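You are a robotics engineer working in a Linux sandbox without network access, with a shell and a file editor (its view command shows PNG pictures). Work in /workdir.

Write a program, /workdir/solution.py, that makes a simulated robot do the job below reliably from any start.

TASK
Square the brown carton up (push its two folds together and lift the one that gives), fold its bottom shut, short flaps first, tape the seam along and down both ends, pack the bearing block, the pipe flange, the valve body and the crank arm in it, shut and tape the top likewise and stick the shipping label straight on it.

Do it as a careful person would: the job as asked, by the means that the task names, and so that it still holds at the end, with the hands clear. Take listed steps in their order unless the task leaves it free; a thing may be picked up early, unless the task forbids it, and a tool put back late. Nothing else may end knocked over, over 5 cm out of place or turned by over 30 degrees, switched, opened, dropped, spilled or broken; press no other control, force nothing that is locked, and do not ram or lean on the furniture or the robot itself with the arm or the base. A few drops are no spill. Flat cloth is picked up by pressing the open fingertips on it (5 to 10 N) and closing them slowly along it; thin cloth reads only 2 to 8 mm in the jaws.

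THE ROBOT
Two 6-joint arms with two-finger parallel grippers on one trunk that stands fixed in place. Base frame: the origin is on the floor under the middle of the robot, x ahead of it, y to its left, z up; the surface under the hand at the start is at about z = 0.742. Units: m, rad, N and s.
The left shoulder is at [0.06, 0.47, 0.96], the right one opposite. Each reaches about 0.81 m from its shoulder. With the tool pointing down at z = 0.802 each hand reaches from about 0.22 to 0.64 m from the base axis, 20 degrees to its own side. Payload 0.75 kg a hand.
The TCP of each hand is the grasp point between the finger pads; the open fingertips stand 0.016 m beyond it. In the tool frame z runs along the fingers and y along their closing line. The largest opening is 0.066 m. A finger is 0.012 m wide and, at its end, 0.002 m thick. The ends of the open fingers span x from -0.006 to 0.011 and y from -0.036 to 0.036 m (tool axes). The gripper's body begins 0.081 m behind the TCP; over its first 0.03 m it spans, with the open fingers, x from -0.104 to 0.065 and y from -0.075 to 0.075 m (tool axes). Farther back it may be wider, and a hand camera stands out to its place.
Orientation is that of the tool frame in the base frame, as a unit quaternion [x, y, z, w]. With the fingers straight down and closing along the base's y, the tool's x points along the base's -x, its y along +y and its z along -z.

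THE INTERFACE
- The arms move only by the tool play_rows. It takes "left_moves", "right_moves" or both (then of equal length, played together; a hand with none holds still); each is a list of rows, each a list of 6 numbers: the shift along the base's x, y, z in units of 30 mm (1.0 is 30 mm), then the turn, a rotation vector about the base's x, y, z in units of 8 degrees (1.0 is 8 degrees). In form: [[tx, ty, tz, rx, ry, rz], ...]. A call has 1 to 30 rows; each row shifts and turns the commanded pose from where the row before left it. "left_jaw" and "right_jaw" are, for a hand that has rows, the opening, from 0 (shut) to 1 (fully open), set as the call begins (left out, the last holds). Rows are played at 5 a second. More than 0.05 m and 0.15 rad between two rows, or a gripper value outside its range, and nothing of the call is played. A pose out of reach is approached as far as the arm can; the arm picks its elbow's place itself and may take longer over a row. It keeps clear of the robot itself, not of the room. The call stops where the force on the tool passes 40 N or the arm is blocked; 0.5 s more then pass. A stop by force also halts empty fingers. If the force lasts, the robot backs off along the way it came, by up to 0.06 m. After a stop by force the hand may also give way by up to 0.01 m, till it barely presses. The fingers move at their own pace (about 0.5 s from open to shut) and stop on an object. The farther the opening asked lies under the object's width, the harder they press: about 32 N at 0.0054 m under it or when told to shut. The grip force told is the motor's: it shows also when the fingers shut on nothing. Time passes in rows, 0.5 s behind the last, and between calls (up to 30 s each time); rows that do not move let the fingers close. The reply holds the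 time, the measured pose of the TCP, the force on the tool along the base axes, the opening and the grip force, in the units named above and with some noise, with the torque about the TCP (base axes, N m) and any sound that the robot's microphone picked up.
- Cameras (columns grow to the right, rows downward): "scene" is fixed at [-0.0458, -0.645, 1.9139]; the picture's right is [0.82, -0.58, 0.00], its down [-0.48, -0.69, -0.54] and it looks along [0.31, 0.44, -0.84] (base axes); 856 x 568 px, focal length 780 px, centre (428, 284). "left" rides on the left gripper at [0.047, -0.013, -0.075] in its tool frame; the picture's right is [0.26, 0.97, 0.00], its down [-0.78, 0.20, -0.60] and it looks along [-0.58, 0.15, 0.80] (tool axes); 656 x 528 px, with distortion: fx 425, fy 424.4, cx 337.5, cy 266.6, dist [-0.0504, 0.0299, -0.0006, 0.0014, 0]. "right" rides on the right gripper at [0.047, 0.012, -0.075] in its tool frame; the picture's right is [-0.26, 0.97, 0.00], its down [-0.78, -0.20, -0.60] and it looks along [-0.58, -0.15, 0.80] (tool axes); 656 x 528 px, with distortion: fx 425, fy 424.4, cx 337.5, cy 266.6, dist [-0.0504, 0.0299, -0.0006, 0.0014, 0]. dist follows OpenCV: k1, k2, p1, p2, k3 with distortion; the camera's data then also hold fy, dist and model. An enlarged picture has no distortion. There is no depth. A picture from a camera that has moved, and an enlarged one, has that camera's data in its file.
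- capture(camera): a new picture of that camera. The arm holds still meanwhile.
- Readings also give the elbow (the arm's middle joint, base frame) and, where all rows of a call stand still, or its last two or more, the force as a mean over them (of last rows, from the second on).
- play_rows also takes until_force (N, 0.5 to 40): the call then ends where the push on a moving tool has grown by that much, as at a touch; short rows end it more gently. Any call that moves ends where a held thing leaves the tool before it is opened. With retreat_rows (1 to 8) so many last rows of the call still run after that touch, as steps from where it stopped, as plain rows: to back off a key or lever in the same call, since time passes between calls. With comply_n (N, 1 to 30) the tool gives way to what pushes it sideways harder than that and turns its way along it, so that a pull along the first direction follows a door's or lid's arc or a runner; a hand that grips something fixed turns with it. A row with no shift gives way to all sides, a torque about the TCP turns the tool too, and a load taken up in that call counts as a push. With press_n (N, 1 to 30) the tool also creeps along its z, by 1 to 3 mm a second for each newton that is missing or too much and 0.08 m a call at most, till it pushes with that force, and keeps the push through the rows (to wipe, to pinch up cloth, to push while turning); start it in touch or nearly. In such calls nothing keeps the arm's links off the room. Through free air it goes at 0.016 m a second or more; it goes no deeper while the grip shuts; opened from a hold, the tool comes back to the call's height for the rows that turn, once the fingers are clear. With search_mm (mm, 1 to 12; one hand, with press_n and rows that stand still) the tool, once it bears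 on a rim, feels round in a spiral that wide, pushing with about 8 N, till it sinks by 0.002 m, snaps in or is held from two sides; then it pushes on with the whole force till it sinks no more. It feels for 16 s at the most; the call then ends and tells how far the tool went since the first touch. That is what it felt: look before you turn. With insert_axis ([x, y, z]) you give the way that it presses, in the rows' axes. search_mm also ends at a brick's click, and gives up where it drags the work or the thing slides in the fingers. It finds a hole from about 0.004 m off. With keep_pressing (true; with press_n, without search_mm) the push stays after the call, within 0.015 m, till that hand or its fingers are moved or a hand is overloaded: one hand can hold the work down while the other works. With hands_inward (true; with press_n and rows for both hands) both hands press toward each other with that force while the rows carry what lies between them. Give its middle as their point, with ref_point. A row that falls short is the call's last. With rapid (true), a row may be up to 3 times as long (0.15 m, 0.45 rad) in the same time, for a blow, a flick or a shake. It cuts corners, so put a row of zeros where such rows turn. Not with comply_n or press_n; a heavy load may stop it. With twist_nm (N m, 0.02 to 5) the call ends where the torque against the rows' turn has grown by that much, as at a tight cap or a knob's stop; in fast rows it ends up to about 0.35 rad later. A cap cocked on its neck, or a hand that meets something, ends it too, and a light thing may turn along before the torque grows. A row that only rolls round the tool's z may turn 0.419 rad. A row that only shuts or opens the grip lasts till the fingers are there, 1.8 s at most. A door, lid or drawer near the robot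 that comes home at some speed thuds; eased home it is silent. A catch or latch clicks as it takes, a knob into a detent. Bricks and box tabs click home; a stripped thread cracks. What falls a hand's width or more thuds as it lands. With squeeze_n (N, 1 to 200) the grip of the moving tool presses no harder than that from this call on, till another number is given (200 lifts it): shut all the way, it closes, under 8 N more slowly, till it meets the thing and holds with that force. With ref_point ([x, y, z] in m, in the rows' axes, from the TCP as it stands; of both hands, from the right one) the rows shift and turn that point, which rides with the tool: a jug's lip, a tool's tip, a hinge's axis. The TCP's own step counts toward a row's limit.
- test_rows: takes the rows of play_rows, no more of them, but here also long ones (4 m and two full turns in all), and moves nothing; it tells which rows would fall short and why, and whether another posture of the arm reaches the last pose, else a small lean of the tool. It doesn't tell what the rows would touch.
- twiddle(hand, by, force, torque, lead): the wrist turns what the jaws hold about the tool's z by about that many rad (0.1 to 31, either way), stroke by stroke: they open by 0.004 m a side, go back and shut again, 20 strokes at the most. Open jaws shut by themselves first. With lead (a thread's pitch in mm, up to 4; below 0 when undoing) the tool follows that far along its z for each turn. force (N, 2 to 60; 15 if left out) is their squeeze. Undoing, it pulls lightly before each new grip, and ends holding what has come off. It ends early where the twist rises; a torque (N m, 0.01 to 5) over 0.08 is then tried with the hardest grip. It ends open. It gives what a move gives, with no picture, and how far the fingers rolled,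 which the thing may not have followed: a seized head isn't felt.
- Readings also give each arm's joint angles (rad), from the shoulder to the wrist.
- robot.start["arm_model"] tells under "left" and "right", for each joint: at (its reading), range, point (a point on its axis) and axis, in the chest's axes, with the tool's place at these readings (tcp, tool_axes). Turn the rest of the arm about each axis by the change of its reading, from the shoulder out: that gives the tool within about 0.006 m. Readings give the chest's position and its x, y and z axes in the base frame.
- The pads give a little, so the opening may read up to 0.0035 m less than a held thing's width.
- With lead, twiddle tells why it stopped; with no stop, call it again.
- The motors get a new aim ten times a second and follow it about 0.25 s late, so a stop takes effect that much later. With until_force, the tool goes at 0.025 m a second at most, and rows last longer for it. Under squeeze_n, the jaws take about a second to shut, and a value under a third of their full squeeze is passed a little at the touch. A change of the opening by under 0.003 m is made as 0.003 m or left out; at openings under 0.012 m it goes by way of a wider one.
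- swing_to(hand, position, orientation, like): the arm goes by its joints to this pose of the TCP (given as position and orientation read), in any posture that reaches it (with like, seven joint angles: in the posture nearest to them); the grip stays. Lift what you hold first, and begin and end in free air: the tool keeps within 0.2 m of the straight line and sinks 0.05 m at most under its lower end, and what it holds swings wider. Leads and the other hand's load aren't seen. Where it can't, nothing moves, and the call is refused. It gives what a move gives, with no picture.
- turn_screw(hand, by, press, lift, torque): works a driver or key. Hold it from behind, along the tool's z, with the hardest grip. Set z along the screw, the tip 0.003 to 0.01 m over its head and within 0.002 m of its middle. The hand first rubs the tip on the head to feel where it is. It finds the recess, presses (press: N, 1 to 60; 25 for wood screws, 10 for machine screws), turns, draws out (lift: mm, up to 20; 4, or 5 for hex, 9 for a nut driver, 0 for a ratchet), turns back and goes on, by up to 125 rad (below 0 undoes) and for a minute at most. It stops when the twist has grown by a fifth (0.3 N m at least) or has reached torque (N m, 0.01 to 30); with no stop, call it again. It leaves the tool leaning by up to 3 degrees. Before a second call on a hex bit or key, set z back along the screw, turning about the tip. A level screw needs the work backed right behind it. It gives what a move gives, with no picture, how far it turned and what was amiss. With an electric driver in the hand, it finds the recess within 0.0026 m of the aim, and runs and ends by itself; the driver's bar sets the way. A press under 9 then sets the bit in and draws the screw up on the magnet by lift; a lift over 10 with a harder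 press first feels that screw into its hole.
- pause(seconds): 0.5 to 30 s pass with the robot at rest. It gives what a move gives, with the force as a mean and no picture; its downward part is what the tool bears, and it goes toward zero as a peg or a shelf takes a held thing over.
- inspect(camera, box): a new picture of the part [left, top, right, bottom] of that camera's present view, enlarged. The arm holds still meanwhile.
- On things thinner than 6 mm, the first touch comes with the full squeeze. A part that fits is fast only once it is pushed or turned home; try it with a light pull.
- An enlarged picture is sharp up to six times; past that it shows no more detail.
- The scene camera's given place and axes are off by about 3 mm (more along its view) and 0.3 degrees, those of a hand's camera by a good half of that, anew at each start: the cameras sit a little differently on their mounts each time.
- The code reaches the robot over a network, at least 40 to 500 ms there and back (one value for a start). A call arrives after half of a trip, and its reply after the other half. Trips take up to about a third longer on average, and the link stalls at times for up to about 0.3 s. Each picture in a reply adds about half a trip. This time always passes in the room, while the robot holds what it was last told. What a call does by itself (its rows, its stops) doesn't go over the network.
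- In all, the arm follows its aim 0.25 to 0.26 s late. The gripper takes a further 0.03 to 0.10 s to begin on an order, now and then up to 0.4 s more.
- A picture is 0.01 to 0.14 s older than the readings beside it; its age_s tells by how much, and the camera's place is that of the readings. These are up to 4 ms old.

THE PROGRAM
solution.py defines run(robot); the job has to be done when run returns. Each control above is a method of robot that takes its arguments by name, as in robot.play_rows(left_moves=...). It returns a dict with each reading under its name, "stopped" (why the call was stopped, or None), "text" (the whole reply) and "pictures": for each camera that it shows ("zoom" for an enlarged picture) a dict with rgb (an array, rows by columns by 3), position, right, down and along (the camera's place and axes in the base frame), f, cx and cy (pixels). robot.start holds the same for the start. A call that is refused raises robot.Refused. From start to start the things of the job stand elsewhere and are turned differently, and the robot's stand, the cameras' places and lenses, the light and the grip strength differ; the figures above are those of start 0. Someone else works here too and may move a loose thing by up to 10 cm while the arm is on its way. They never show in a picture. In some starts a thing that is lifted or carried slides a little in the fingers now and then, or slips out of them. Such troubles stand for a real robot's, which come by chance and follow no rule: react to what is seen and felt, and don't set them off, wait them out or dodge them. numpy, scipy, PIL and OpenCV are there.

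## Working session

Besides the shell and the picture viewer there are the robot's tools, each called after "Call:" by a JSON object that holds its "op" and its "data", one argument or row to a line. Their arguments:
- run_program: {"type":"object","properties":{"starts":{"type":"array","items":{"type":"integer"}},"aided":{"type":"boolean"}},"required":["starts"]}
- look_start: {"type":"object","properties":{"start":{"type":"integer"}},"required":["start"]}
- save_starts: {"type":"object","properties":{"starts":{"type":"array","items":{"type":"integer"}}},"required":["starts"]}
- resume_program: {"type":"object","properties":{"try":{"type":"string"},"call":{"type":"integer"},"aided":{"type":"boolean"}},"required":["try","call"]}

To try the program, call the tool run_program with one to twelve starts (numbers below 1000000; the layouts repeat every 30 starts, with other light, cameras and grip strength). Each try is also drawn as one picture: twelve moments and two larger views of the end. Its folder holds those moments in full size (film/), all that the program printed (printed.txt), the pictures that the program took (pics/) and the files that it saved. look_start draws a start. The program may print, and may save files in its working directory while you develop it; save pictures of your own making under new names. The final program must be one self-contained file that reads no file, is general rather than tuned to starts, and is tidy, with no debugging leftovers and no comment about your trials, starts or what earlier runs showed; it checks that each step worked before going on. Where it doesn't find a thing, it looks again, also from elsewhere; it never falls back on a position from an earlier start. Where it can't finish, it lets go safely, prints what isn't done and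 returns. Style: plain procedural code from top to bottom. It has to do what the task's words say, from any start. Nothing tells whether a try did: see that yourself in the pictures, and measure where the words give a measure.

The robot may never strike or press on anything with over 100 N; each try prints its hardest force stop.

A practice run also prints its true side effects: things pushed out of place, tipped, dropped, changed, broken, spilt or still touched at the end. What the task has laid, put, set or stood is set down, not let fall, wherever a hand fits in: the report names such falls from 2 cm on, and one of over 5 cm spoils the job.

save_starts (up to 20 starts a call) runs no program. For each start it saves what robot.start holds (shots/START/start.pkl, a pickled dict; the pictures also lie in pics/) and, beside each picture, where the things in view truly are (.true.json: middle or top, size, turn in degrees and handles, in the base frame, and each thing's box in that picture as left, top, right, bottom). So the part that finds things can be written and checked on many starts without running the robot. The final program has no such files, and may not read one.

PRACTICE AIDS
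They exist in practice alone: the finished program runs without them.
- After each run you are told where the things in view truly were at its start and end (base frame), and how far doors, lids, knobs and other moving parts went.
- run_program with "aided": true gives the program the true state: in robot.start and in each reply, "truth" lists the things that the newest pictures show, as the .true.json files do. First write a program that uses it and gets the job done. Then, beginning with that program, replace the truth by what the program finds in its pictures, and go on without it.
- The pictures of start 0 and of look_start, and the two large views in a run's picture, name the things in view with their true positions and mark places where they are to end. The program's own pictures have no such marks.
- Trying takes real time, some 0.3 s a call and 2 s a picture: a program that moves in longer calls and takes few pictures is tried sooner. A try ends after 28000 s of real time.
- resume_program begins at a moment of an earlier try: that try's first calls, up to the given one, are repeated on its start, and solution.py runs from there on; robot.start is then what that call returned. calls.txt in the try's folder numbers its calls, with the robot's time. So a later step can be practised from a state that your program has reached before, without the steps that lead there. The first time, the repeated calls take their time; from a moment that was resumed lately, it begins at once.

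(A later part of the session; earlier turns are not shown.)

```bash
cd /workdir/src; cat main.py dev.py things.py
```

```text
from square import *

# ---------------------------------------------------------------- the job


def working_place(S, stance, y, yaw):
    """The standing carton as near to the robot as the bench's edge allows."""
    flaps = {key: SHUT for key in FLAP_KEYS[4:] if stance == "upright"}
    return carton_state(stance, max(0.36, S["mat"][0] - 0.072), y, yaw * DEG, flaps=flaps)


def bring_to(S, y, yaw, within):
    """Slide the carton to its working place, unless it stands near enough."""
    for _ in range(3):
        box = S["box"]
        goal = box | {"place": working_place(S, box["stance"], y, yaw)["place"]}
        if np.all(np.abs(box["place"] - goal["place"]) < within):
            return
        attempt(S, shift_carton, box, goal)
        find_carton(S, goal, box)


def keep_in_reach(S):
    if S["box"]["stance"] == "upright":
        bring_to(S, -0.03, 64, (0.028, 0.03, 9 * DEG))
    else:
        bring_to(S, -0.06, 62, (0.04, 0.04, 13 * DEG))


def long_angles(box):
    return [flap_angle(box, wall) for wall in LONG_FLAP.values()]


def with_long_flaps(box, *pairs):
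    return [with_flaps(with_flaps(box, left, "back"), right, "front") for left, right in pairs]


def look_round(S):
    S["box"] = lying_box(survey(S), FLAT_FOLD)
    missing = scan(S, SHAPES)
    if missing:
        raise Trouble("the %s can't be found" % missing[0])
    find_carton(S, S["box"], fold_spread=0.01)


def stand_bottom_up(S):
    for _ in range(3):
        box, goal = S["box"], working_place(S, "bottom up", -0.06, 62)
        attempt(S, stand_on_end, box, goal)
        if find_carton(S, goal | {"fold": box["fold"]}, box, loose=UPPER_FLAPS)["stance"] == "bottom up":
            return
    raise Trouble("the carton doesn't stand on end")


def shut_short_flaps(S):
    for _ in range(4):
        keep_in_reach(S)
        box = S["box"]
        felt = attempt(S, fold_short_flaps, box)
        box = find_carton(S, *(with_flaps(with_flaps(box, left, "left"), right, "right") for left in (86, 0) for right in (86, 0)), loose=UPPER_FLAPS)
        if felt and min(flap_angle(box, hand) for hand in HANDS) > 40:
            S["box"] = with_flaps(box, 86, *HANDS)
            return
    raise Trouble("the short flaps don't stay in")


def shut_long_flaps(S):
    """Ends with the left hand holding both flaps down."""
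    for _ in range(5):
        keep_in_reach(S)
        box = S["box"]
        if min(long_angles(box)) < -15:
            attempt(S, swing_long_flaps, box, 32)
        elif attempt(S, hold_long_flaps if min(long_angles(box)) > 68 else fold_long_flaps, box):
            held = find_carton(S, *with_long_flaps(box, (90, 90), (90, 35), (35, 90), (15, 15)), hands=["right"], loose=UPPER_FLAPS[::2])
            peek(S, "long")
            if min(long_angles(held)) > 70:
                return
            withdraw(S, "left")
        find_carton(S, *with_long_flaps(box | {"place": S["box"]["place"]}, (5, 5), (35, 35), (60, 60), (5, 35), (35, 5)), box, loose=UPPER_FLAPS[::2])
    raise Trouble("the long flaps don't shut")


def shut_and_tape(S):
    for _ in range(3):
        shut_long_flaps(S)
        box = S["box"]
        if attempt(S, take_gun):
            attempt(S, lay_tape, box)
        if S["grip"] is not None:
            attempt(S, lay_gun_down)
        box = find_carton(S, *with_long_flaps(box, (90, 90), (60, 60), (35, 35)), loose=UPPER_FLAPS[::2])
        peek(S, "taped")
        if min(long_angles(box)) > 68:
            box = S["box"] = with_flaps(box, 90, *WALLS)
            if 0 not in tape_shown(box, S["views"] + [end_view(S, box, end) for end in (-1, 1)]):
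                return
    raise Trouble("the seam isn't taped from end to end")


def turn_upright(S):
    for _ in range(3):
        bring_to(S, -0.06, 66, (0.03, 0.025, 7 * DEG))
        box, goal = S["box"], working_place(S, "upright", -0.06, 66)
        attempt(S, turn_over, box, goal)
        unturned = box | {"place": find_carton(S, goal, loose=UPPER_FLAPS)["place"]}
        if np.nansum(tape_shown(unturned, S["views"])[3:-3]) < 6:
            return
        S["box"] = unturned
    raise Trouble("the carton isn't turned over")


def open_for_packing(S):
    """The long flaps are bent outward, to make room for the hands."""
    bring_to(S, -0.02, 63, (0.012, 0.012, 5 * DEG))
    for _ in range(3):
        box = S["box"]
        attempt(S, swing_long_flaps, box, -80)
        if max(long_angles(find_carton(S, *with_long_flaps(box, (-40, -40), (-10, -10)), loose=UPPER_FLAPS))) < -20:
            return
    raise Trouble("the long flaps don't stay open")


def pack_parts(S):
    for name in PARTS:
        keep_in_reach(S)
        pack(S, name)


STEPS = [("finding the things", look_round), ("squaring the carton", square_up), ("standing it on end", stand_bottom_up),
         ("folding the bottom's short flaps", shut_short_flaps), ("shutting and taping the bottom", shut_and_tape),
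         ("turning the carton over", turn_upright), ("opening its top", open_for_packing), ("packing the parts", pack_parts),
         ("folding the top's short flaps", shut_short_flaps), ("shutting and taping the top", shut_and_tape), ("sticking the label on", stick_label)]


def clear_hands(S):
    back_off(S)
    if S["grip"] is not None:
        lay_gun_down(S)
    travel(S, parked("left"), parked("right"), floor=0.98, jaws={hand: JAW for hand in HANDS})


def run(robot):
    S = begin(robot)
    for k, (_, step) in enumerate(STEPS):
        try:
            step(S)
        except (Trouble, robot.Refused) as trouble:
            print("Giving up, since %s. Not done: %s." % (trouble, ", ".join(what for what, _ in STEPS[k:])))
            break
    else:
        print("The carton is packed, taped and labelled.")
    try:
        attempt(S, clear_hands)
    except (Trouble, robot.Refused) as trouble:
        print("The hands aren't parked, since %s." % trouble)
import pickle,sys,os,json
import motion
from motion import *
LOG=[None]
def fmt(x):
    if isinstance(x,np.ndarray): return np.round(x,4).tolist() if x.dtype.kind=='f' else x.tolist()
    if isinstance(x,(float,np.floating)): return round(float(x),4)
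    if isinstance(x,(tuple,list)): return [fmt(y) for y in x]
    if isinstance(x,dict): return {k:fmt(y) for k,y in x.items()}
    return x
def L(*a):
    if LOG[0] is None: LOG[0]=open('log.txt','w')
    print(*[fmt(x) for x in a],file=LOG[0],flush=True)
def hook():
    for m in list(sys.modules.values()):
        if getattr(m,'__file__','') and str(m.__file__).startswith('/workdir/src') and hasattr(m,'note'): m.note=L; m.peek=peek_; m.show_fit=show_fit_; m.bear_note=bear_note_; m.odd_note=odd_note_; m.tape_pictures=tape_pictures_; m.true_side=true_side_
def save(S,tag):
    n=S['robot']._n-1+S.get('call0',0)
    d={k:v for k,v in S.items() if k not in('robot','views')}
    d['call0']=n
    d['scene']={k:v for k,v in d['scene'].items() if k in('rgb','T','f','c','camera','read')}
    pickle.dump(d,open(f'state_{tag}.pkl','wb')); L('== saved',tag,'call',n,'t',S['reply']['t'])
def load(robot,run,tag):
    S=pickle.load(open(f'/workdir/runs/{run}/state_{tag}.pkl','rb')); S['robot']=robot
    if 'joints' not in S:
        S['joints']={h:read_joints(S['reply'],h)+offsets(S,h) for h in HANDS};S['heading']={h:np.zeros(6) for h in HANDS}
    for k in('push','pushing'): S.setdefault(k,{h:np.zeros(3) for h in HANDS})
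    if int(run[:3])<68:
        for h in HANDS: S['bias'][h][3:]=S['bias'][h][3:]@S['aim'][h][:3,:3]
    S.setdefault('point',{h:TIP for h in HANDS});S.setdefault('load',{h:(TIP,0.0) for h in HANDS})
    if int(run[:3])<73:
        for h in HANDS:
            S['bias'][h]=np.zeros(6);O=orders_for(S,h,[S['aim'][h]])[0][0];A=S['order'][h]
            S['bias'][h]=np.concatenate([A[:3,3]-O[:3,3],rotvec(O[:3,:3].T@A[:3,:3])])
    S.setdefault('scene known',True);S.setdefault('grip',None);S.setdefault('taken',{})
    return S
def truth(r):
    return {t['name'].replace('brown carton ',''):t for t in r.get('truth',[])}
def show(S,tag='',hands=HANDS):
    r=S['reply']
    for h in hands: L(tag,h,'t',r['t'],'tip',tip(S,h),'lag',(lag(S,h)[:3]*1000).round(1),(lag(S,h)[3:]/DEG).round(1),'F',r[h+'_contact_force'],'w',width(S,h))
def angles(S,tag='',r=None):
    t=truth(r or S['reply'])
    c=t.get('brown carton',{})
    if c: CARTON[0]=c
    up=c and c['centre'][2]<.83 and abs(c['tilt']-90)<30
    L(tag,c.get('centre'),c.get('yaw'),c.get('tilt'),' '.join(sorted(''.join(w[0] if w!='back' else 'k' for w in k.split())+'=%.0f'%v['now'] for k,v in t.items() if 'now' in v and abs(v['now'])>2.5 and k not in('back wall','right wall') and not (up and 'bottom' in k and abs(v['now']-90)<4))))
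def snap(S,tag,c=(0.42,0,0.8),r=0.22,cams=()):
    uv=project(S['scene'],np.array(c)+block((-r*0.7,-r,-0.06),(r*0.7,r,r*0.5)))
    h,w=S['scene']['rgb'].shape[:2]
    k=min(1,max(np.ptp(uv[:,0])/w,np.ptp(uv[:,1])/h,1/6));size=k*vec(w,h)
    co=np.clip((uv.min(0)+uv.max(0)-size)/2,0,vec(w,h)-size)
    rr=S['robot'].inspect(camera='scene',box=[int(v) for v in (*co,*(co+size))])
    S['snapn']=S.get('snapn',0)+1
    cv2.imwrite(f"s_{S['snapn']:03d}_{tag}.png",rr['pictures']['zoom']['rgb'][...,::-1])
    for cam in cams:
        cv2.imwrite(f"s_{S['snapn']:03d}_{tag}_{cam}.png",S['robot'].capture(camera=cam)['pictures'][cam]['rgb'][...,::-1])
    if 'truth' in rr: angles(S,tag,rr)
    return rr
def fold(S,tag='',cams=()):
    t=truth(snap(S,tag,cams=cams))
    return t['left wall']['now'] if 'left wall' in t else t['right wall']['now'] if 'right wall' in t else 180-t['back wall']['now']
def draw(v,groups):
    im=v['rgb'].copy()
    im[v['hidden']>0]=im[v['hidden']>0]//2+np.array([0,0,60],'u1')
    for name,sol in groups:
        s=(line_samples if sol.shape[1]==2 else outline_samples)(v,v['T'],sol,3)
        if len(s):
            for p in project(v,edge_points(sol.reshape(-1,3),s)): cv2.circle(im,(int(round(p[0])),int(round(p[1]))),1,(255,0,255),-1)
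    return im
NF=[0]
def show_fit_(views,groups):
    NF[0]+=1
    cv2.imwrite(f'f_{NF[0]:03d}.png',np.hstack([cv2.resize(draw(v,groups),(int(v['rgb'].shape[1]*400/v['rgb'].shape[0]),400),interpolation=cv2.INTER_AREA) for v in views])[...,::-1])
def true_things(start):
    d=pickle.load(open('/workdir/tools/layouts.pkl','rb'))[start%30]
    return {n:t for n,t in d.items() if 'carton' not in n}
def true_obstacles(start):
    out=[]
    for n,t in true_things(start).items():
        s=np.array(t['size'])/2;lo,hi=t['foot_top_z']
        if abs(t['tilt']-90)<30: s=s[[0,2,1]]
        out.append(at(pose((*t['centre'][:2],0),rz(t['yaw']*DEG)),block((-s[0],-s[1],lo),(s[0],s[1],hi))))
    return np.array(out)
def keep_view(v,tag):
    pickle.dump({k:v[k] for k in v if k in('rgb','T','f','c','camera','read','hidden','joints','jitter')},open(f'view_{tag}.pkl','wb'))
    cv2.imwrite(f's_v_{tag}.png',v['rgb'][...,::-1])
def load_view(path):
    v=pickle.load(open(path,'rb'))
    soft=cv2.GaussianBlur(v['rgb'].astype(np.float32),(0,0),0.7);log=np.log(soft+6)
    v.update(soft=soft,red=log[...,0]-log[...,1],blue=log[...,2]-log[...,1],light=log[...,1]);return v
def fake_things(S,start):
    from things import SHAPES,remember,thing_frame
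    T=true_things(start);S['things']={};S['solids']={};S.setdefault('packed',[])
    for n in SHAPES:
        t=T.get(n) or T.get({'label':'shipping label','tape gun':'red tape gun'}.get(n))
        if t is None: t={'centre':{'tape gun':(.55,-.37),'valve body':(.3,.5),'label':(.58,.3)}[n],'yaw':-90 if n=='label' else 0}
        remember(S,n,thing_frame(*t['centre'][:2],(t['yaw']+90*(n=='label'))*DEG))
TAGS='seen square up short1 tape1 over open packed short2 tape2 label'.split()
PICS=[False]
def peek_(S,tag,**k):
    if PICS[0] or tag in('STOP','FAILED'): snap(S,tag,**k)
    else: angles(S,tag)
def drive(robot,steps,first=None,last=None,run=None,pics=False,tags=None):
    import traceback,time,motion,main
    names=tags or TAGS; PICS[0]=pics
    S=load(robot,run,first) if first else motion.begin(robot)
    for n,(_,f) in list(zip(names,steps))[names.index(first)+1 if first else 0:names.index(last)+1 if last else None]:
        t0=time.process_time()
        try: f(S)
        except Exception as e:
            L('!! FAILED',n,repr(e),traceback.format_exc()[-600:] if not isinstance(e,Trouble) else '')
            print('FAILED',n,repr(e)); snap(S,'FAILED'); return S
        if n=='seen' and os.path.exists('/workdir/tools/CARD'): snap(S,'card',c=(0.78,0.0,0.85),r=0.2)
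        save(S,n); L('cpu',round(time.process_time()-t0,1))
    if not last: main.clear_hands(S); snap(S,'end')
    return S
def bear_note_(S,k):
    r=lambda v:' '.join('%.1f'%x for x in v)
    angles(S,'bear %d L %s | %s R %s | %s'%(k,r(S['push']['left']),r(lag(S,'left')[:3]*1000),r(S['push']['right']),r(lag(S,'right')[:3]*1000)))
def tape_strip(box,views,tag):
    from seam import seam_points
    P=seam_points(box,np.arange(-.215,.215,.0005),np.arange(-.06,.06,.0005))
    cv2.imwrite(f't_{tag}.png',np.vstack([sample(v['rgb'],project(v,P)).transpose(1,0,2) for v in views])[...,::-1])

def tape_pictures_(S,box):
    from seam import end_view
    box=box|{'flaps':box['flaps']|{k:np.pi/2 for k in (('front',-1),('back',-1),('left',-1),('right',-1))}}
    vs=[end_view(S,box,e) for e in (-1,1)]; tag=box['stance'][:2]
    for v,e in zip(vs,'ab'): keep_view(v,tag+e)
    pickle.dump(box,open(f'box_{tag}.pkl','wb')); tape_strip(box,vs,tag)

CARTON=[None]
def true_side_(S):
    t=truth(S['reply']); g=t.get('red tape gun'); c=t.get('brown carton') or CARTON[0]
    if not g or not c: return '?'
    a=c['yaw']*DEG; yh=vec(-np.sin(a),np.cos(a),0); up=1 if abs(wrap(a-150*DEG))<1.5 else -1
    G=tool(S,'right')@inv(S['grip']); dy=wrap((g['yaw']-c['yaw']+180)*DEG+np.pi*(up<0)); flat=abs(G[2,0])<.8
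    return '[y %.0f %s]'%(((np.array(g['centre'])-c['centre'])@yh*up-.0768*up-(.15*np.sin(dy) if flat else .1415*np.sin((g['tilt']-90)*DEG)))*1000,'yaw %.0f'%(dy/DEG) if flat else 't%s'%g['tilt'])

def odd_note_(S):
    for l in S['reply']['text'].split('\n'):
        if l.strip() and not l.startswith(('t:','left_','right_','chest','truth','heard: rip','heard: snap','left joints allow','right joints allow')): L('odd',l[:200])
from carton import *

# ---------------------------------------------------------------- the other things on the bench


def chain(points, z, shut=True):
    """Lines through points given in mm, at a height."""
    p = np.column_stack([points, np.full(len(points), z)]) / 1000
    return np.stack([p, np.roll(p, -1, 0)], 1)[:len(p) - (not shut)]


def arc(x, y, radius, first=0, last=360):
    angles = np.linspace(first, last, max(3, int(abs(last - first) * min(radius, 15) / 200)) + 1) * DEG
    return np.column_stack([x + radius * np.cos(angles), y + radius * np.sin(angles)])


def ring(x, y, radius, z):
    return chain(arc(x, y, radius), z, False)


def hole(x, y, radius, z):
    return chain(arc(x, y, radius, 360, 0), z, False)


def mirrored(quarter):
    half = np.vstack([quarter, quarter[::-1] * vec(-1, 1)])
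    return np.vstack([half, -half])


def shape(hand, lines, blocks, colour="pale"):
    return {"hand": hand, "colour": colour, "lines": np.vstack(lines), "solids": np.array([block(b[::2], b[1::2]) for b in blocks]) / 1000}


# Each thing's frame lies on the bench under its middle. Its lines are those of its upper faces; its blocks enclose it.
SHAPES = {
    "bearing block": shape("left", [chain([(20.5, 11.5), (37, 11.5), (37, 20.5), (-37, 20.5), (-37, 11.5), (-20.5, 11.5), *arc(0, -2, 18.5, 185, 355)], 27),
                                    hole(0, -2, 10, 27)], [(-42, 42, 11, 21, 0, 28), (-20, 20, -21, 11, 0, 27)]),
    "valve body": shape("left", [chain(mirrored(vec((24, 14), (20, 18))), 34), hole(0, 0, 9, 34)], [(-24, 24, -18, 18, 0, 34), (-36, 36, -12, 12, 5, 29)]),
    "pipe flange": shape("right", [chain(mirrored(vec((38, 8), (12, 22))), 8), hole(28, 0, 4.5, 8), hole(-28, 0, 4.5, 8), hole(0, 0, 10, 32)],
                         [(-38, 38, -12, 12, 0, 8), (-22, 22, -21, 21, 0, 8), (-13, 13, -13, 13, 8, 32)]),
    "crank arm": shape("right", [chain(arc(-30.5, 0, 14.5, 40, 320), 24, False), hole(-30.5, 0, 7, 24), hole(35, 0, 4, 16),
                                 chain([(-17, -8.5), (26, -5.5), *arc(35, 0, 10, -135, 135), (26, 5.5), (-17, 8.5)], 16, False)],
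                       [(-44, -17, -14, 14, 0, 24), (-17, 45, -10, 10, 0, 17)]),
    "tape gun": shape("right", [ring(35.5, 9.2, 37, 54), chain([(-30, -7), (-153, -7), (-153, -29), (-30, -29)], 43, False)],
                      [(-154, -20, -29, -7, 0, 46), (-20, 90, -45, 63, 0, 58), (90, 154, -62, 0, 0, 54)], "red"),
    "label": shape("left", [chain(mirrored(vec((57, 38))), 75)], [(-33, 86, -60, 60, 0, 75), (-57, -33, -38, 38, 72, 76)]),
}
PARTS = ("bearing block", "pipe flange", "valve body", "crank arm")


def thing_frame(x, y, yaw, z=TABLE_Z):
    return pose((x, y, z), rz(yaw))


def search_thing(view, name, z, xs, ys):
    """The place and turn at which a thing's lines best match the edges in a view, and how well."""
    lines, cell = SHAPES[name]["lines"], xs[1] - xs[0]
    counts = np.maximum(np.round(np.linalg.norm(lines[:, 1] - lines[:, 0], axis=1) / cell), 1).astype(int)
    points = np.vstack([a + (np.arange(n)[:, None] + 0.5) / n * (b - a) for (a, b), n in zip(lines, counts)])
    inward = np.repeat([unit(np.cross(EZ, b - a)) for a, b in lines], counts, 0)
    image, slopes = cv2.GaussianBlur(colour(view, SHAPES[name]["colour"]), (0, 0), 1.2), {}
    for level in np.unique(points[:, 2].round(4)):
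        laid, seen = ground_map(view, image, z + level, xs, ys)
        slope = np.array(np.gradient(laid)) * cv2.erode(seen.astype(np.uint8), np.ones((3, 3), np.uint8))
        slopes[level] = (slope / np.hypot(np.hypot(*slope), 0.08)).astype(np.float32)
    half, best = int(np.abs(points[:, :2]).max() * 1.45 / cell) + 1, (-1.0, None)
    for yaw in np.arange(-np.pi, np.pi, 2.2 / half * 1.45):
        cells, ways, total = np.round(points @ rz(yaw).T / cell).astype(int) + half, inward @ rz(yaw).T, 0.0
        for level, slope in slopes.items():
            own = points[:, 2].round(4) == level
            for k in (0, 1):
                kernel = np.zeros((2 * half + 1,) * 2, np.float32)
                np.add.at(kernel, (cells[own, 0], cells[own, 1]), ways[own, k] / len(points))
                total = total + cv2.filter2D(slope[k], -1, kernel, borderType=cv2.BORDER_CONSTANT)
        i, j = np.unravel_index(np.argmax(total), total.shape)
        if total[i, j] > best[0]:
            best = (total[i, j], vec(xs[i], ys[j], yaw))
    return best[1], best[0]


def fit_thing(S, views, name, place, z=TABLE_Z):
    """A thing's frame fitted from a first guess, and the share of its lines that agrees."""
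    def model(x):
        return [(SHAPES[name]["colour"], at(thing_frame(*x, z), SHAPES[name]["lines"]))]

    x, _, counts = fit_outlines(S, model, place, (0.01, 0.01, 0.2), views, (9, 6, 4, 3), 4)
    show_fit(views, model(x))
    return thing_frame(*x, z), counts[:, 1].sum() / max(counts[:, 0].sum(), 25)


def overhead(hand, target, distance, swing=0.0):
    """A pose from which the hand's camera looks down on the target, as steeply as the arm's reach allows."""
    bearing = bearing_of(target - shoulder(hand))
    poses = (viewing_pose(hand, target, distance, leaning(tilt * DEG, bearing, bearing + swing + np.pi / 2)) for tilt in range(-15, 40, 5))
    return best_of(poses, lambda T: ease(hand, [T])[0] / 0.4)[0]


def spot(S, view, name, middle, span, z=TABLE_Z):
    """The frame of a thing that this view shows within a span of the middle, or None."""
    xs, ys = (np.arange(c - span, c + span, 0.002) for c in middle[:2])
    place, score = search_thing(view, name, z, xs, ys)
    frame, share = fit_thing(S, [view], name, place, z) if score > 0.5 else (None, 0.0)
    note("spot", name, place, score, share)
    if score + share < 1.35:
        return None
    return frame @ pose(R=rz(np.pi)) if name == "label" and frame[0, 0] < 0 else frame


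def remember(S, name, frame):
    S["things"][name], S["solids"][name] = frame, at(frame, SHAPES[name]["solids"])


def scan(S, names):
    """Look over the bench from one place after another till all these things are seen; returns those that weren't."""
    names = list(names)
    for x, y, swing in ((0.42, 0.37, 0), (0.30, 0.28, 25), (0.32, 0.50, 0), (0.52, 0.28, -25), (0.52, 0.52, 0), (0.42, 0.40, 70), (0.36, 0.16, 0)):
        targets = {hand: vec(x, y * SIDE[hand], TABLE_Z) for hand in HANDS if any(SHAPES[name]["hand"] == hand for name in names)}
        if not targets:
            break
        travel(S, **{hand: overhead(hand, target, 0.42, SIDE[hand] * swing * DEG) for hand, target in targets.items()}, floor=1.0,
               jaws={hand: JAW for hand in targets})
        rest(S)
        views = {hand: look(S, hand) for hand in targets}
        for name in list(names):
            frame = spot(S, views[SHAPES[name]["hand"]], name, targets[SHAPES[name]["hand"]], 0.26)
            if frame is not None:
                remember(S, name, frame)
                names.remove(name)
    return names


def find_thing(S, name, distance):
    """Look at a thing from close by; where it isn't at its place, search the bench for it."""
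    hand = SHAPES[name]["hand"]
    for _ in range(3):
        if name in S["things"]:
            middle = S["things"][name][:3, 3] + 0.02 * EZ
            travel(S, **{hand: overhead(hand, middle, distance)}, floor=0.97, jaws={hand: JAW})
            rest(S)
            frame = spot(S, look(S, hand), name, middle, 0.14)
            if frame is not None:
                remember(S, name, frame)
                if np.linalg.norm(frame[:2, 3] - middle[:2]) < 0.04:
                    return frame
                continue
        if scan(S, [name]):
            break
    raise Trouble("the %s can't be found" % name)


def seen_below(S, name):
    """The frame of the thing under the hovering hand, or None where it has been moved away."""
    frame = S["things"][name]
    rest(S)
    seen, share = fit_thing(S, [look(S, SHAPES[name]["hand"])], name, vec(*frame[:2, 3], bearing_of(frame[:3, 0])))
    note("still there", name, share, gap(frame, seen))
    return seen if share > 0.45 and gap(frame, seen)[0] < 0.013 else None
```

```bash
cd /workdir/src; cat parts.py seam.py label.py survey.py
```

```text
from flaps import *

# ---------------------------------------------------------------- packing

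FLOOR_Z = MAT_Z + 2 * BOARD
# For each part: where the fingertips take it, its width there, the degrees between its pairs of faces (0 where it is round), and its quarter of the floor.
HOLDS = {"bearing block": (vec(0, -0.001, 0.011), 0.039, 90, vec(-1, -1)), "pipe flange": (vec(0, 0, 0.014), 0.029, 0, vec(1, 1)),
         "valve body": (vec(0, 0, 0.015), 0.036, 180, vec(-1, 1)), "crank arm": (vec(-0.0305, 0, 0.008), 0.029, 0, vec(1, -1))}


def floor_frame(box):
    """Frame on the carton's floor: x along it, away from the robot, and z up."""
    return pose((*box["place"][:2], FLOOR_Z), rz(box["place"][2] - np.pi / 2))


def packing_poses(name, box, x):
    """The tool in the part's frame and the part in the carton, for a twist and pitch of the grip and a place, turn and tilt."""
    twist, pitch, u, v, turn, *tilt = x
    grip = tip_pose(HOLDS[name][0], rz(twist) @ ry(pitch) @ axes(-EZ, EY))
    placed = pose((u, v, 0), rot((*tilt, 0)) @ rz(turn))
    return grip, floor_frame(box) @ shifted(placed, -EZ * at(placed, SHAPES[name]["solids"])[..., 2].min())


def plan_packing(S, name, box):
    hand, (_, size, facets, quarter), solids = SHAPES[name]["hand"], HOLDS[name], SHAPES[name]["solids"]
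    lying_at, carton = S["things"][name], box_solids(box)
    inside = np.concatenate([carton[np.ptp(carton[..., 2], axis=1) > 0.02]] + [S["solids"][other] for other in S["packed"]])
    beside = np.concatenate([obstacles(S, name), carton, ROBOT_BODY])

    def in_quarter(x):
        corners = at(inv(floor_frame(box)) @ packing_poses(name, box, x)[1], solids).reshape(-1, 3)[:, :2] * quarter
        return np.concatenate([(corners.min(0) + 0.003) / 0.006, (vec(LENGTH, WIDTH) / 2 - corners.max(0)) / 0.008,
                               [(26 * DEG - abs(x[1])) / 0.1, (16 * DEG - np.hypot(*x[5:])) / 0.07]])

    def within_reach(x):
        grip, placed = packing_poses(name, box, x)
        return [ease(hand, [lying_at @ grip])[0] / 0.5, ease(hand, [placed @ grip, shifted(placed @ grip, 0.11 * EZ)])[0] / 0.45]

    def room(x):
        grip, placed = packing_poses(name, box, x)
        return [room_for(placed @ grip, inside, size + 0.008) / 0.007, clearance(at(placed, solids), inside) / 0.007,
                room_for(lying_at @ grip, beside, size + 0.015) / 0.006, room_for(grip, solids, size + 0.008) / 0.005 + 0.5]

    starts = [vec(twist, pitch, *(quarter * (0.046, 0.031)), turn, 0.15 * quarter[1], 0) for turn in (0, np.pi)
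              for twist in np.arange(0, 360, facets or 30) * DEG for pitch in (0, -0.25, 0.25)]
    x, score = climb(starts, (0.15 * (facets == 0), 0.08, 0.004, 0.003, 0.08, 0.05, 0.05), in_quarter, within_reach, room)
    note("pack plan", name, score, x[:2] / DEG, x[2:4], x[4:] / DEG, in_quarter(x), within_reach(x), room(x))
    return packing_poses(name, box, x)


def take_part(S, name, grip):
    """Close the jaws on a part and lift it."""
    hand, size, T = SHAPES[name]["hand"], HOLDS[name][1], S["things"][name] @ grip
    travel(S, **{hand: shifted(T, -0.07 * T[:3, 2])}, floor=0.84, jaws={hand: size + 0.015})
    go(S, hand, shifted(T, -0.035 * T[:3, 2]), step=0.015)
    settle(S, hand)
    frame = seen_below(S, name)
    if frame is None:
        raise Trouble("the %s has been moved" % name)
    T = frame @ grip
    go(S, hand, T, step=0.012)
    settle(S, hand, tries=2)
    set_jaw(S, hand, 0.0, 5)
    S["taken"][hand] = (T, size)
    if holds(S, hand, size):
        S["load"][hand] = (TIP, 1.5)
        go(S, hand, shifted(T, 0.05 * EZ), step=0.012)
    note("lifted", lag(S, hand) * 1000, width(S, hand))
    if not holds(S, hand, size):
        release(S, hand, size + 0.015)
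        raise Trouble("the %s isn't in the jaws" % name)


def put_part(S, name, T):
    """Lower the held part into the carton till it stands, and let go."""
    hand, size = SHAPES[name]["hand"], HOLDS[name][1]
    above = eased(hand, shifted(T, 0.205 * EZ))
    travel(S, **{hand: above}, floor=0.97)
    settle(S, hand, within=0.004, tries=1)
    for height, step in ((0.11, 0.025), (0.045, 0.02), (0.010, 0.012)):
        go(S, hand, shifted(T, height * EZ), step=step)
        settle(S, hand, tries=2)
    feel(S, hand, -EZ, 0.02, step=0.003, behind=0.003)
    note("set down", (tool(S, hand)[:3, 3] - T[:3, 3]) * 1000, lag(S, hand) * 1000, width(S, hand))
    release(S, hand, size + 0.008)
    go(S, hand, shifted(T, 0.03 * EZ), step=0.01)
    go(S, hand, [shifted(T, 0.11 * EZ), above])


def move_part(S, name):
    hand = SHAPES[name]["hand"]
    travel(S, **{other_hand(hand): parked(other_hand(hand))}, floor=0.98)
    find_thing(S, name, 0.24)
    grip, placed = plan_packing(S, name, S["box"])
    take_part(S, name, grip)
    put_part(S, name, placed @ grip)


def seen_in_carton(S, name):
    hand, middle = SHAPES[name]["hand"], floor_frame(S["box"])[:3, 3]
    target = at(floor_frame(S["box"]), (*HOLDS[name][3] * (0.046, 0.031), 0.02))
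    travel(S, **{hand: overhead(hand, target, 0.33)}, floor=0.96, jaws={hand: JAW})
    rest(S)
    return spot(S, look(S, hand), name, middle, 0.12, FLOOR_Z)


def pack(S, name):
    for _ in range(4):
        attempt(S, move_part, name)
        find_carton(S, S["box"], loose=UPPER_FLAPS)
        frame = seen_in_carton(S, name)
        if frame is not None:
            note("packed", name, at(inv(floor_frame(S["box"])), frame[:3, 3]) * 1000)
            remember(S, name, frame)
            S["packed"].append(name)
            return
    raise Trouble("the %s isn't in the carton" % name)
from gun import *

# ---------------------------------------------------------------- looking at the tape


def seam_points(box, along, across):
    """Points on the tape's way: along the top from its middle, and on down the end walls."""
    u, v = np.meshgrid(along, across, indexing="ij")
    return at(seam_frame(box), np.stack([np.clip(u, -END, END) - v * np.tan(box["fold"] - np.pi / 2), v, np.minimum(END - abs(u), 0.0)], -1))


def end_view(S, box, end):
    """A picture of the far (-1) or the near (1) end wall and of the top beside it."""
    hand, frame = HANDS[end < 0], seam_frame(box)
    target, things = at(frame, (end * END, 0, -0.015)), np.concatenate([obstacles(S, *S["packed"]), box_solids(box), ROBOT_BODY])
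    viewing = remembering(lambda x: viewing_pose(hand, target, x[3], leaning(*x[:3])))

    def facing(x):
        sight = unit(at(viewing(x), (0.047, 0, -0.075)) - target) @ frame[:3, :3]
        return [(end * sight[0] - 0.3) / 0.3, (sight[2] - 0.3) / 0.25, (0.34 - x[3]) / 0.06]

    starts = [vec(25 * DEG, towards * DEG, closing * DEG, 0.25) for towards in range(0, 360, 45) for closing in range(0, 360, 45)]
    x, score = climb(starts, (0.1, 0.2, 0.2, 0.02), facing, lambda x: ease(hand, [viewing(x)])[0] / 0.4, lambda x: room_for(viewing(x), things, JAW) / 0.04, rounds=150)
    note("end view", end, score, x[:3] / DEG, x[3], facing(x))
    travel(S, **{hand: viewing(x), other_hand(hand): parked(other_hand(hand))}, floor=frame[2, 3] + 0.06, jaws={hand: JAW})
    rest(S)
    return look(S, hand)


def tape_shown(box, views):
    """For each two centimetres of the tape's way, from the far end on: 1 where a view shows tape, 0 where the views show bare board, else nan."""
    along = np.concatenate([-END - vec(0.052, 0.032, 0.012), np.linspace(-0.104, 0.104, 12), END + vec(0.012, 0.032, 0.052)])
    points = seam_points(box, (along[:, None] + vec(-0.004, 0, 0.004)).ravel(), vec(-0.05, -0.043, -0.036, -0.012, -0.007, 0.007, 0.012, 0.036, 0.043, 0.05))
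    normals = np.where(abs(along[:, None]) > END, np.sign(along[:, None]) * EX, EZ) @ seam_frame(box)[:3, :3].T
    contrast = np.full(len(along), np.nan)
    for view in views:
        uv, sight = project(view, points), view["T"][:3, 3] - points[1::3, 4]
        clear = sample(cv2.copyMakeBorder(view["hidden"].astype(np.float32), 2, 2, 2, 2, cv2.BORDER_CONSTANT, value=1), uv + 2).reshape(len(along), -1).max(1) < 0.5
        clear &= np.sum(sight * normals, 1) > 0.2 * np.linalg.norm(sight, axis=1)
        tint = sample(view["red"] - view["blue"], uv).reshape(len(along), 3, -1)
        one, band, other = (np.median(part, (1, 2)) for part in np.split(tint, (3, 7), axis=2))
        contrast = np.fmax(contrast, np.where(clear, band - np.maximum(one, other), np.nan))
    note("tape", np.round(contrast, 2))
    return np.where(np.isnan(contrast), np.nan, contrast > 0.18)
from seam import *

# ---------------------------------------------------------------- the label

LABEL_SIZE, LABEL_TOP, LABEL_BITE, LABEL_PITCH = vec(0.114, 0.076), 0.075, 0.014, 20 * DEG
LABEL_FREE = LABEL_SIZE[0] - LABEL_BITE


def pinch_frame(flat, pitch=LABEL_PITCH):
    """Frame between the pads where they pinch a flat label's near end: x along the label, which slopes down there."""
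    return flat @ pose((LABEL_BITE - LABEL_SIZE[0] / 2, 0, 0), ry(pitch))


def label_goal(box):
    """The label lies along the seam on the carton's left half."""
    return seam_frame(box) @ pose((0, -0.034, 0), rz(np.pi))


def hanging_label(bend):
    """The outline of the label in the frame of its pinch, as its own weight bends it."""
    angles = bend * (1 - np.linspace(0.9, 0.1, 5) ** 3)
    spine = np.vstack([-LABEL_BITE * EX, np.zeros(3), np.cumsum(np.column_stack([np.cos(angles), 0 * angles, -np.sin(angles)]), 0) * LABEL_FREE / 5])
    corners = np.vstack([spine - LABEL_SIZE[1] / 2 * EY, spine[::-1] + LABEL_SIZE[1] / 2 * EY])
    return np.stack([corners, np.roll(corners, -1, 0)], 1)


def take_label(S, goal):
    """Pinch the end that stands out from the feeder and peel the label off. Returns the tool in the frame of the pinch."""
    flat = shifted(find_thing(S, "label", 0.28), LABEL_TOP * EZ)
    grips = [tip_pose(np.zeros(3), rz(yaw * DEG) @ axes(EX, roll * EZ)) for yaw in (0, 10, 20, -10, 30) for roll in (1, -1)]
    grip, score = best_of(grips, lambda grip: ease("left", [pinch_frame(flat) @ grip, pinch_frame(goal) @ grip])[0] / 0.6,
                          lambda grip: room_for(shifted(pinch_frame(flat) @ grip, -0.03 * flat[:3, 0]), np.concatenate([box_solids(S["box"]), ROBOT_BODY]), 0.03) / 0.01)
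    note("label grip", score, grip[:3, 2], grip[:3, 1])
    T, back = pinch_frame(flat) @ grip, -flat[:3, 0]
    travel(S, left=shifted(T, 0.04 * back + 0.06 * EZ), floor=0.86, jaws={"left": 0.03})
    go(S, "left", shifted(T, 0.03 * back))
    settle(S, "left")
    go(S, "left", T, step=0.008)
    settle(S, "left", within=0.0012)
    peek(S, "open")
    set_jaw(S, "left", 0.0, 5)
    S["taken"]["left"] = (T, 0.0)
    go(S, "left", [shifted(T, 0.01 * EZ + 0.003 * back), shifted(T, 0.04 * EZ + 0.005 * back)], step=0.006)
    go(S, "left", shifted(T, 0.14 * EZ + 0.01 * back), step=0.02)
    return grip


def fit_label(S, grip, goal):
    """Look at the hanging label with the other hand. Returns the tool in the frame of the pinch and the label's bend."""
    def model(x):
        return [("pale", at(tool(S, "left") @ inv(grip) @ pose(x[:3], rz(x[3])), hanging_label(x[4])))]

    target = at(tool(S, "left") @ inv(grip), 0.045 * EX)
    for swing in (0.0, 40 * DEG):
        travel(S, right=overhead("right", target, 0.28, swing), floor=goal[2, 3] + 0.16, jaws={"right": JAW})
        rest(S, 1.0)
        view = look(S, "right")
        fits = [fit_outlines(S, model, vec(0, 0, 0, yaw, 22 * DEG), (0.005, 0.005, 0.002, 0.15, 0.1), [view], (30, 20, 12, 8, 5, 4), 4) for yaw in (0, -0.25, 0.25)]
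        x, _, counts = max(fits, key=lambda fit: fit[2][0, 1])
        note("label fit", x[:3] * 1000, x[3:] / DEG, counts)
        show_fit([view], model(x))
        if counts[0, 1] > max(0.5 * counts[0, 0], 30):
            return inv(pose((*x[:2], 0), rz(x[3]))) @ grip, x[4]
    raise Trouble("the label isn't in the jaws")


def lay_label(S, goal, grip, bend):
    """The hanging end tacks first; the hand draws back as it sinks, so that the label lies down without a fold."""
    ahead, _, up = ry(LABEL_PITCH) @ hanging_label(bend)[6, 0]
    poses = [shifted(pinch_frame(goal) @ grip, height * EZ + (LABEL_FREE - ahead) * min(1.0, height / -up) ** 2 * goal[:3, 0])
             for height in (0.015 - up, *np.linspace(-up, 0.010, 7))]
    go(S, "left", poses[0], step=0.01)
    settle(S, "left", within=0.0012)
    go(S, "left", poses[1:], step=0.006)
    peek(S, "laid")


def let_go_of_label(S, goal):
    """The right fingertips hold the label down while the left ones draw out from under it."""
    poses = [goal @ tip_pose(np.zeros(3), leaning(tilt * DEG, towards * DEG, closing * DEG)) for tilt in (15, 25) for towards in (120, 150, 90) for closing in range(0, 360, 45)]
    T = best_of(poses, lambda T: ease("right", [T])[0] / 0.6, lambda T: room_for(T, at(S["aim"]["left"], hand_solids(0.02))) / 0.02)[0]
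    travel(S, right=shifted(T, 0.05 * EZ), floor=goal[2, 3] + 0.05, jaws={"right": 0.0})
    go(S, "right", shifted(T, 0.01 * EZ))
    settle(S, "right")
    S["push"]["right"] = -6 * EZ
    go(S, "right", [T] * 3, step=0.003)
    release(S, "left", 0.008)
    start = S["aim"]["left"]
    go(S, "left", shifted(start, -0.026 * goal[:3, 0]), step=0.004)
    S["push"]["right"] = np.zeros(3)
    move(S, [shifted(start, -0.04 * goal[:3, 0] + 0.02 * EZ), shifted(start, -0.05 * goal[:3, 0] + 0.12 * EZ)], shifted(T, 0.03 * EZ), step=0.015)
    travel(S, left=parked("left"), floor=0.95)


def press_label(S, goal):
    """Dab the label down all over with the two fingertips."""
    def spots(R):
        return [goal @ tip_pose(along * EX, R) for along in np.linspace(-0.05, 0.05, 8)]

    turns = [ry(tilt * DEG) @ axes(-EZ, sense * EY) for tilt in (0, -12, 12, -24) for sense in (1, -1)]
    hand, R = best_of([(hand, R) for R in turns for hand in ("right", "left")], lambda way: ease(way[0], [shifted(T, 0.012 * EZ) for T in spots(way[1])[::7]])[0] / 0.5)[0]
    note("dab", hand, R[:, 2])
    travel(S, **{hand: shifted(spots(R)[0], 0.04 * EZ), other_hand(hand): parked(other_hand(hand))}, floor=goal[2, 3] + 0.04)
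    for way, opening in ((1, 0.0), (-1, 0.028), (1, 0.056)):
        go(S, hand, shifted(spots(R)[::way][0], 0.012 * EZ), jaw=opening)
        settle(S, hand)
        for T in spots(R)[::way]:
            S["push"][hand] = np.zeros(3)
            go(S, hand, [shifted(S["aim"][hand], (T[2, 3] + 0.010 - S["aim"][hand][2, 3]) * EZ)] * 2 + [shifted(T, 0.010 * EZ), shifted(T, 0.004 * EZ)])
            S["push"][hand] = -7 * EZ
            go(S, hand, [T] * 2)
        S["push"][hand] = np.zeros(3)
        go(S, hand, shifted(T, 0.012 * EZ), step=0.004)
    go(S, hand, shifted(T, 0.06 * EZ), jaw=JAW)


def seen_label(S, goal):
    """How far the label on the carton lies from its goal: along, across and in turn; or None."""
    travel(S, right=overhead("right", goal[:3, 3], 0.26), left=parked("left"), floor=goal[2, 3] + 0.06, jaws={"right": JAW})
    rest(S)
    frame = spot(S, look(S, "right"), "label", goal[:3, 3], 0.08, goal[2, 3] - LABEL_TOP)
    if frame is None:
        return None
    return vec(*(inv(goal) @ frame)[:2, 3], wrap(2 * bearing_of((inv(goal) @ frame)[:3, 0])) / 2)


def fetch_label(S):
    grip = take_label(S, label_goal(S["box"]))
    goal = label_goal(find_carton(S, S["box"], hands=["right"]))
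    travel(S, left=shifted(pinch_frame(goal) @ grip, 0.10 * EZ + 0.02 * goal[:3, 0]), floor=goal[2, 3] + 0.08)
    settle(S, "left")
    lay_label(S, goal, *fit_label(S, grip, goal))
    let_go_of_label(S, goal)
    press_label(S, goal)


def stick_label(S):
    for _ in range(3):
        attempt(S, fetch_label)
        off = seen_label(S, label_goal(find_carton(S, S["box"])))
        note("label off", off)
        if off is not None:
            break
    if off is None or abs(off[2]) > 5 * DEG:
        raise Trouble("the label isn't straight on the carton")
from motion import *

# ---------------------------------------------------------------- the flat carton and the calibration

FLAT_FOLD = 2 * DEG
MAT_SIZE = vec(0.304, 0.423)
GRID_X, GRID_Y = np.arange(0.10, 0.80, 0.004), np.arange(-0.55, 0.45, 0.004)


def lying(x, y, yaw):
    """The carton on its front wall; at yaw 0 its top flaps point away from the robot."""
    return pose((x, y, MAT_Z + BOARD), rz(yaw - np.pi / 2))


def shift_grid(span, step):
    line = np.arange(-round(span / step), round(span / step) + 1) * step
    return np.array([(x, y, 0.0) for x in line for y in line])


def best_rectangle(score, size, yaws):
    """Middle, yaw and mean score of the rectangle that covers the most of a ground map."""
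    best, cell = (-np.inf,), GRID_X[1] - GRID_X[0]
    reach_ = int(np.hypot(*size) / 2 / cell) + 1
    X, Y = np.mgrid[-reach_:reach_ + 1, -reach_:reach_ + 1] * cell
    for yaw in yaws:
        inside = (np.abs(X * np.cos(yaw) + Y * np.sin(yaw)) < size[0] / 2) & (np.abs(Y * np.cos(yaw) - X * np.sin(yaw)) < size[1] / 2)
        total = cv2.filter2D(score, -1, inside.astype(np.float32) / inside.sum(), borderType=cv2.BORDER_CONSTANT)
        i, j = np.unravel_index(np.argmax(total), total.shape)
        if total[i, j] > best[0]:
            best = (total[i, j], vec(GRID_X[i], GRID_Y[j]), yaw)
    return best[1], best[2], best[0]


def mean_map(views, name, z):
    total, count = np.zeros((len(GRID_X), len(GRID_Y)), np.float32), 0
    for view in views:
        image, seen = ground_map(view, colour(view, name), z, GRID_X, GRID_Y)
        total, count = total + (2 * image - 1) * seen, count + seen
    return (total / np.maximum(count, 1)).astype(np.float32)


def flat_model(x):
    return [("card", carton_solids(lying(*x[:3]), FLAT_FOLD, {}))]


def guess_flat(views):
    middle, yaw, score = best_rectangle(mean_map(views, "card", 0.75), (0.25, 0.37), np.arange(-60, 61, 3) * DEG)
    return vec(*(middle + WIDTH / 2 * vec(-np.sin(yaw), np.cos(yaw))), yaw), score


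def viewing_pose(hand, target, distance, R):
    """The pose with these axes at which the free part of the hand's picture is centred on the target."""
    s = SIDE[hand]
    return pose(target - R @ (unit(vec(-0.42, 0.08 * s, 0.88)) * distance + vec(0.047, -0.012 * s, -0.075)), R)


def survey_poses(hand, target):
    s, poses = SIDE[hand], []
    for tilt, towards, yaw, distance in ((15, 50, -75, 0.40), (35, 20, -100, 0.36), (10, 70, -25, 0.40), (40, 85, -40, 0.33),
                                         (25, 60, 25, 0.38), (20, 45, 70, 0.36)):
        T = viewing_pose(hand, target, distance, leaning(tilt * DEG, -s * towards * DEG, np.pi / 2 + s * yaw * DEG))
        T[0, 3], T[2, 3] = np.clip(T[0, 3], 0.22, 0.5), max(T[2, 3], 0.92)
        while reach(hand, T) > 0.57:
            T = shifted(T, 0.01 * unit((shoulder(hand) - T[:3, 3]) * vec(1, 1, 0)))
        poses.append(T)
    return poses


def out_of_sight(S, hand, points):
    """A place to wait at which the arm hides the least of these points from the scene camera."""
    def hidden(T):
        mask = np.zeros_like(S["scene"]["hidden"])
        for solid in robot_solids(hand, arm_solutions(hand, T)[0], JAW):
            paint(mask, S["scene"], solid)
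        return sample(mask, project(S["scene"], points)).mean()

    return min((shifted(parked(hand), (x, y * SIDE[hand], 0)) for x, y in ((0, 0), (0, 0.2), (0.2, 0.1), (-0.06, 0.3), (0.2, 0.25))), key=hidden)


def survey(S):
    """Find the flat carton and calibrate the cameras and the joints on it. Returns where its front wall lies."""
    travel(S, parked("left"), parked("right"), floor=0.9, jaws={hand: JAW for hand in HANDS})
    for _ in range(3):
        S["errors"], S["errors cov"], S["scene known"] = np.zeros(len(ERRORS_SPREAD)), np.diag(ERRORS_SPREAD ** 2), True
        travel(S, **{hand: survey_poses(hand, vec(0.43, -0.04, MAT_Z))[0] for hand in HANDS}, floor=0.9)
        rest(S)
        S["scene"] = look(S, "scene")
        x, score = guess_flat([S["scene"]] + [look(S, hand) for hand in HANDS])
        note("guess", x, score)
        middle = at(lying(*x), (WIDTH / 2, 0, 0))
        travel(S, *(out_of_sight(S, hand, middle + shift_grid(0.2, 0.02)) for hand in HANDS), floor=0.9)
        rest(S)
        views = [look_closely(S, middle + block((-0.2, -0.27, 0), (0.2, 0.27, 0)))]
        for hand in HANDS:
            for T in survey_poses(hand, middle):
                travel(S, **{hand: T}, floor=0.88)
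                rest(S)
                views.append(look(S, hand))
            travel(S, **{hand: parked(hand)}, floor=0.88)
        x, worst = calibrate(S, views, x)
        if worst > 0.45:
            break
    else:
        raise Trouble("the flat carton can't be made out")
    S["mat"] = best_rectangle(mean_map(views, "not bench", MAT_Z), MAT_SIZE, [0.0])[0]
    for hand in HANDS:
        resume_from_here(S, hand)
        anchor(S, hand)
    return x


def calibrate(S, views, x):
    """Returns the carton's place and the share of its outline that agrees in the view that agrees least."""
    spread = S["errors cov"]
    x = fit_outlines(S, flat_model, x, (0.02, 0.02, 0.08), views, (50, 40, 30, 20, 12, 8, 5), 8, learn=True)[0]
    S["errors cov"] = spread
    x, _, counts = fit_outlines(S, flat_model, x, (0.02, 0.02, 0.08), views, (8, 5, 4, 4), learn=True)
    shares = (counts[:, 1] + 15) / (counts[:, 0] + 15)
    S["scene known"] = shares[0] > 0.85
    S["errors"][:6] *= S["scene known"]
    note("calibrated", x, np.round(shares, 2), S["errors"][6:12] / DEG, S["errors"][18:24] / DEG)
    return x, shares[1:].min()
```

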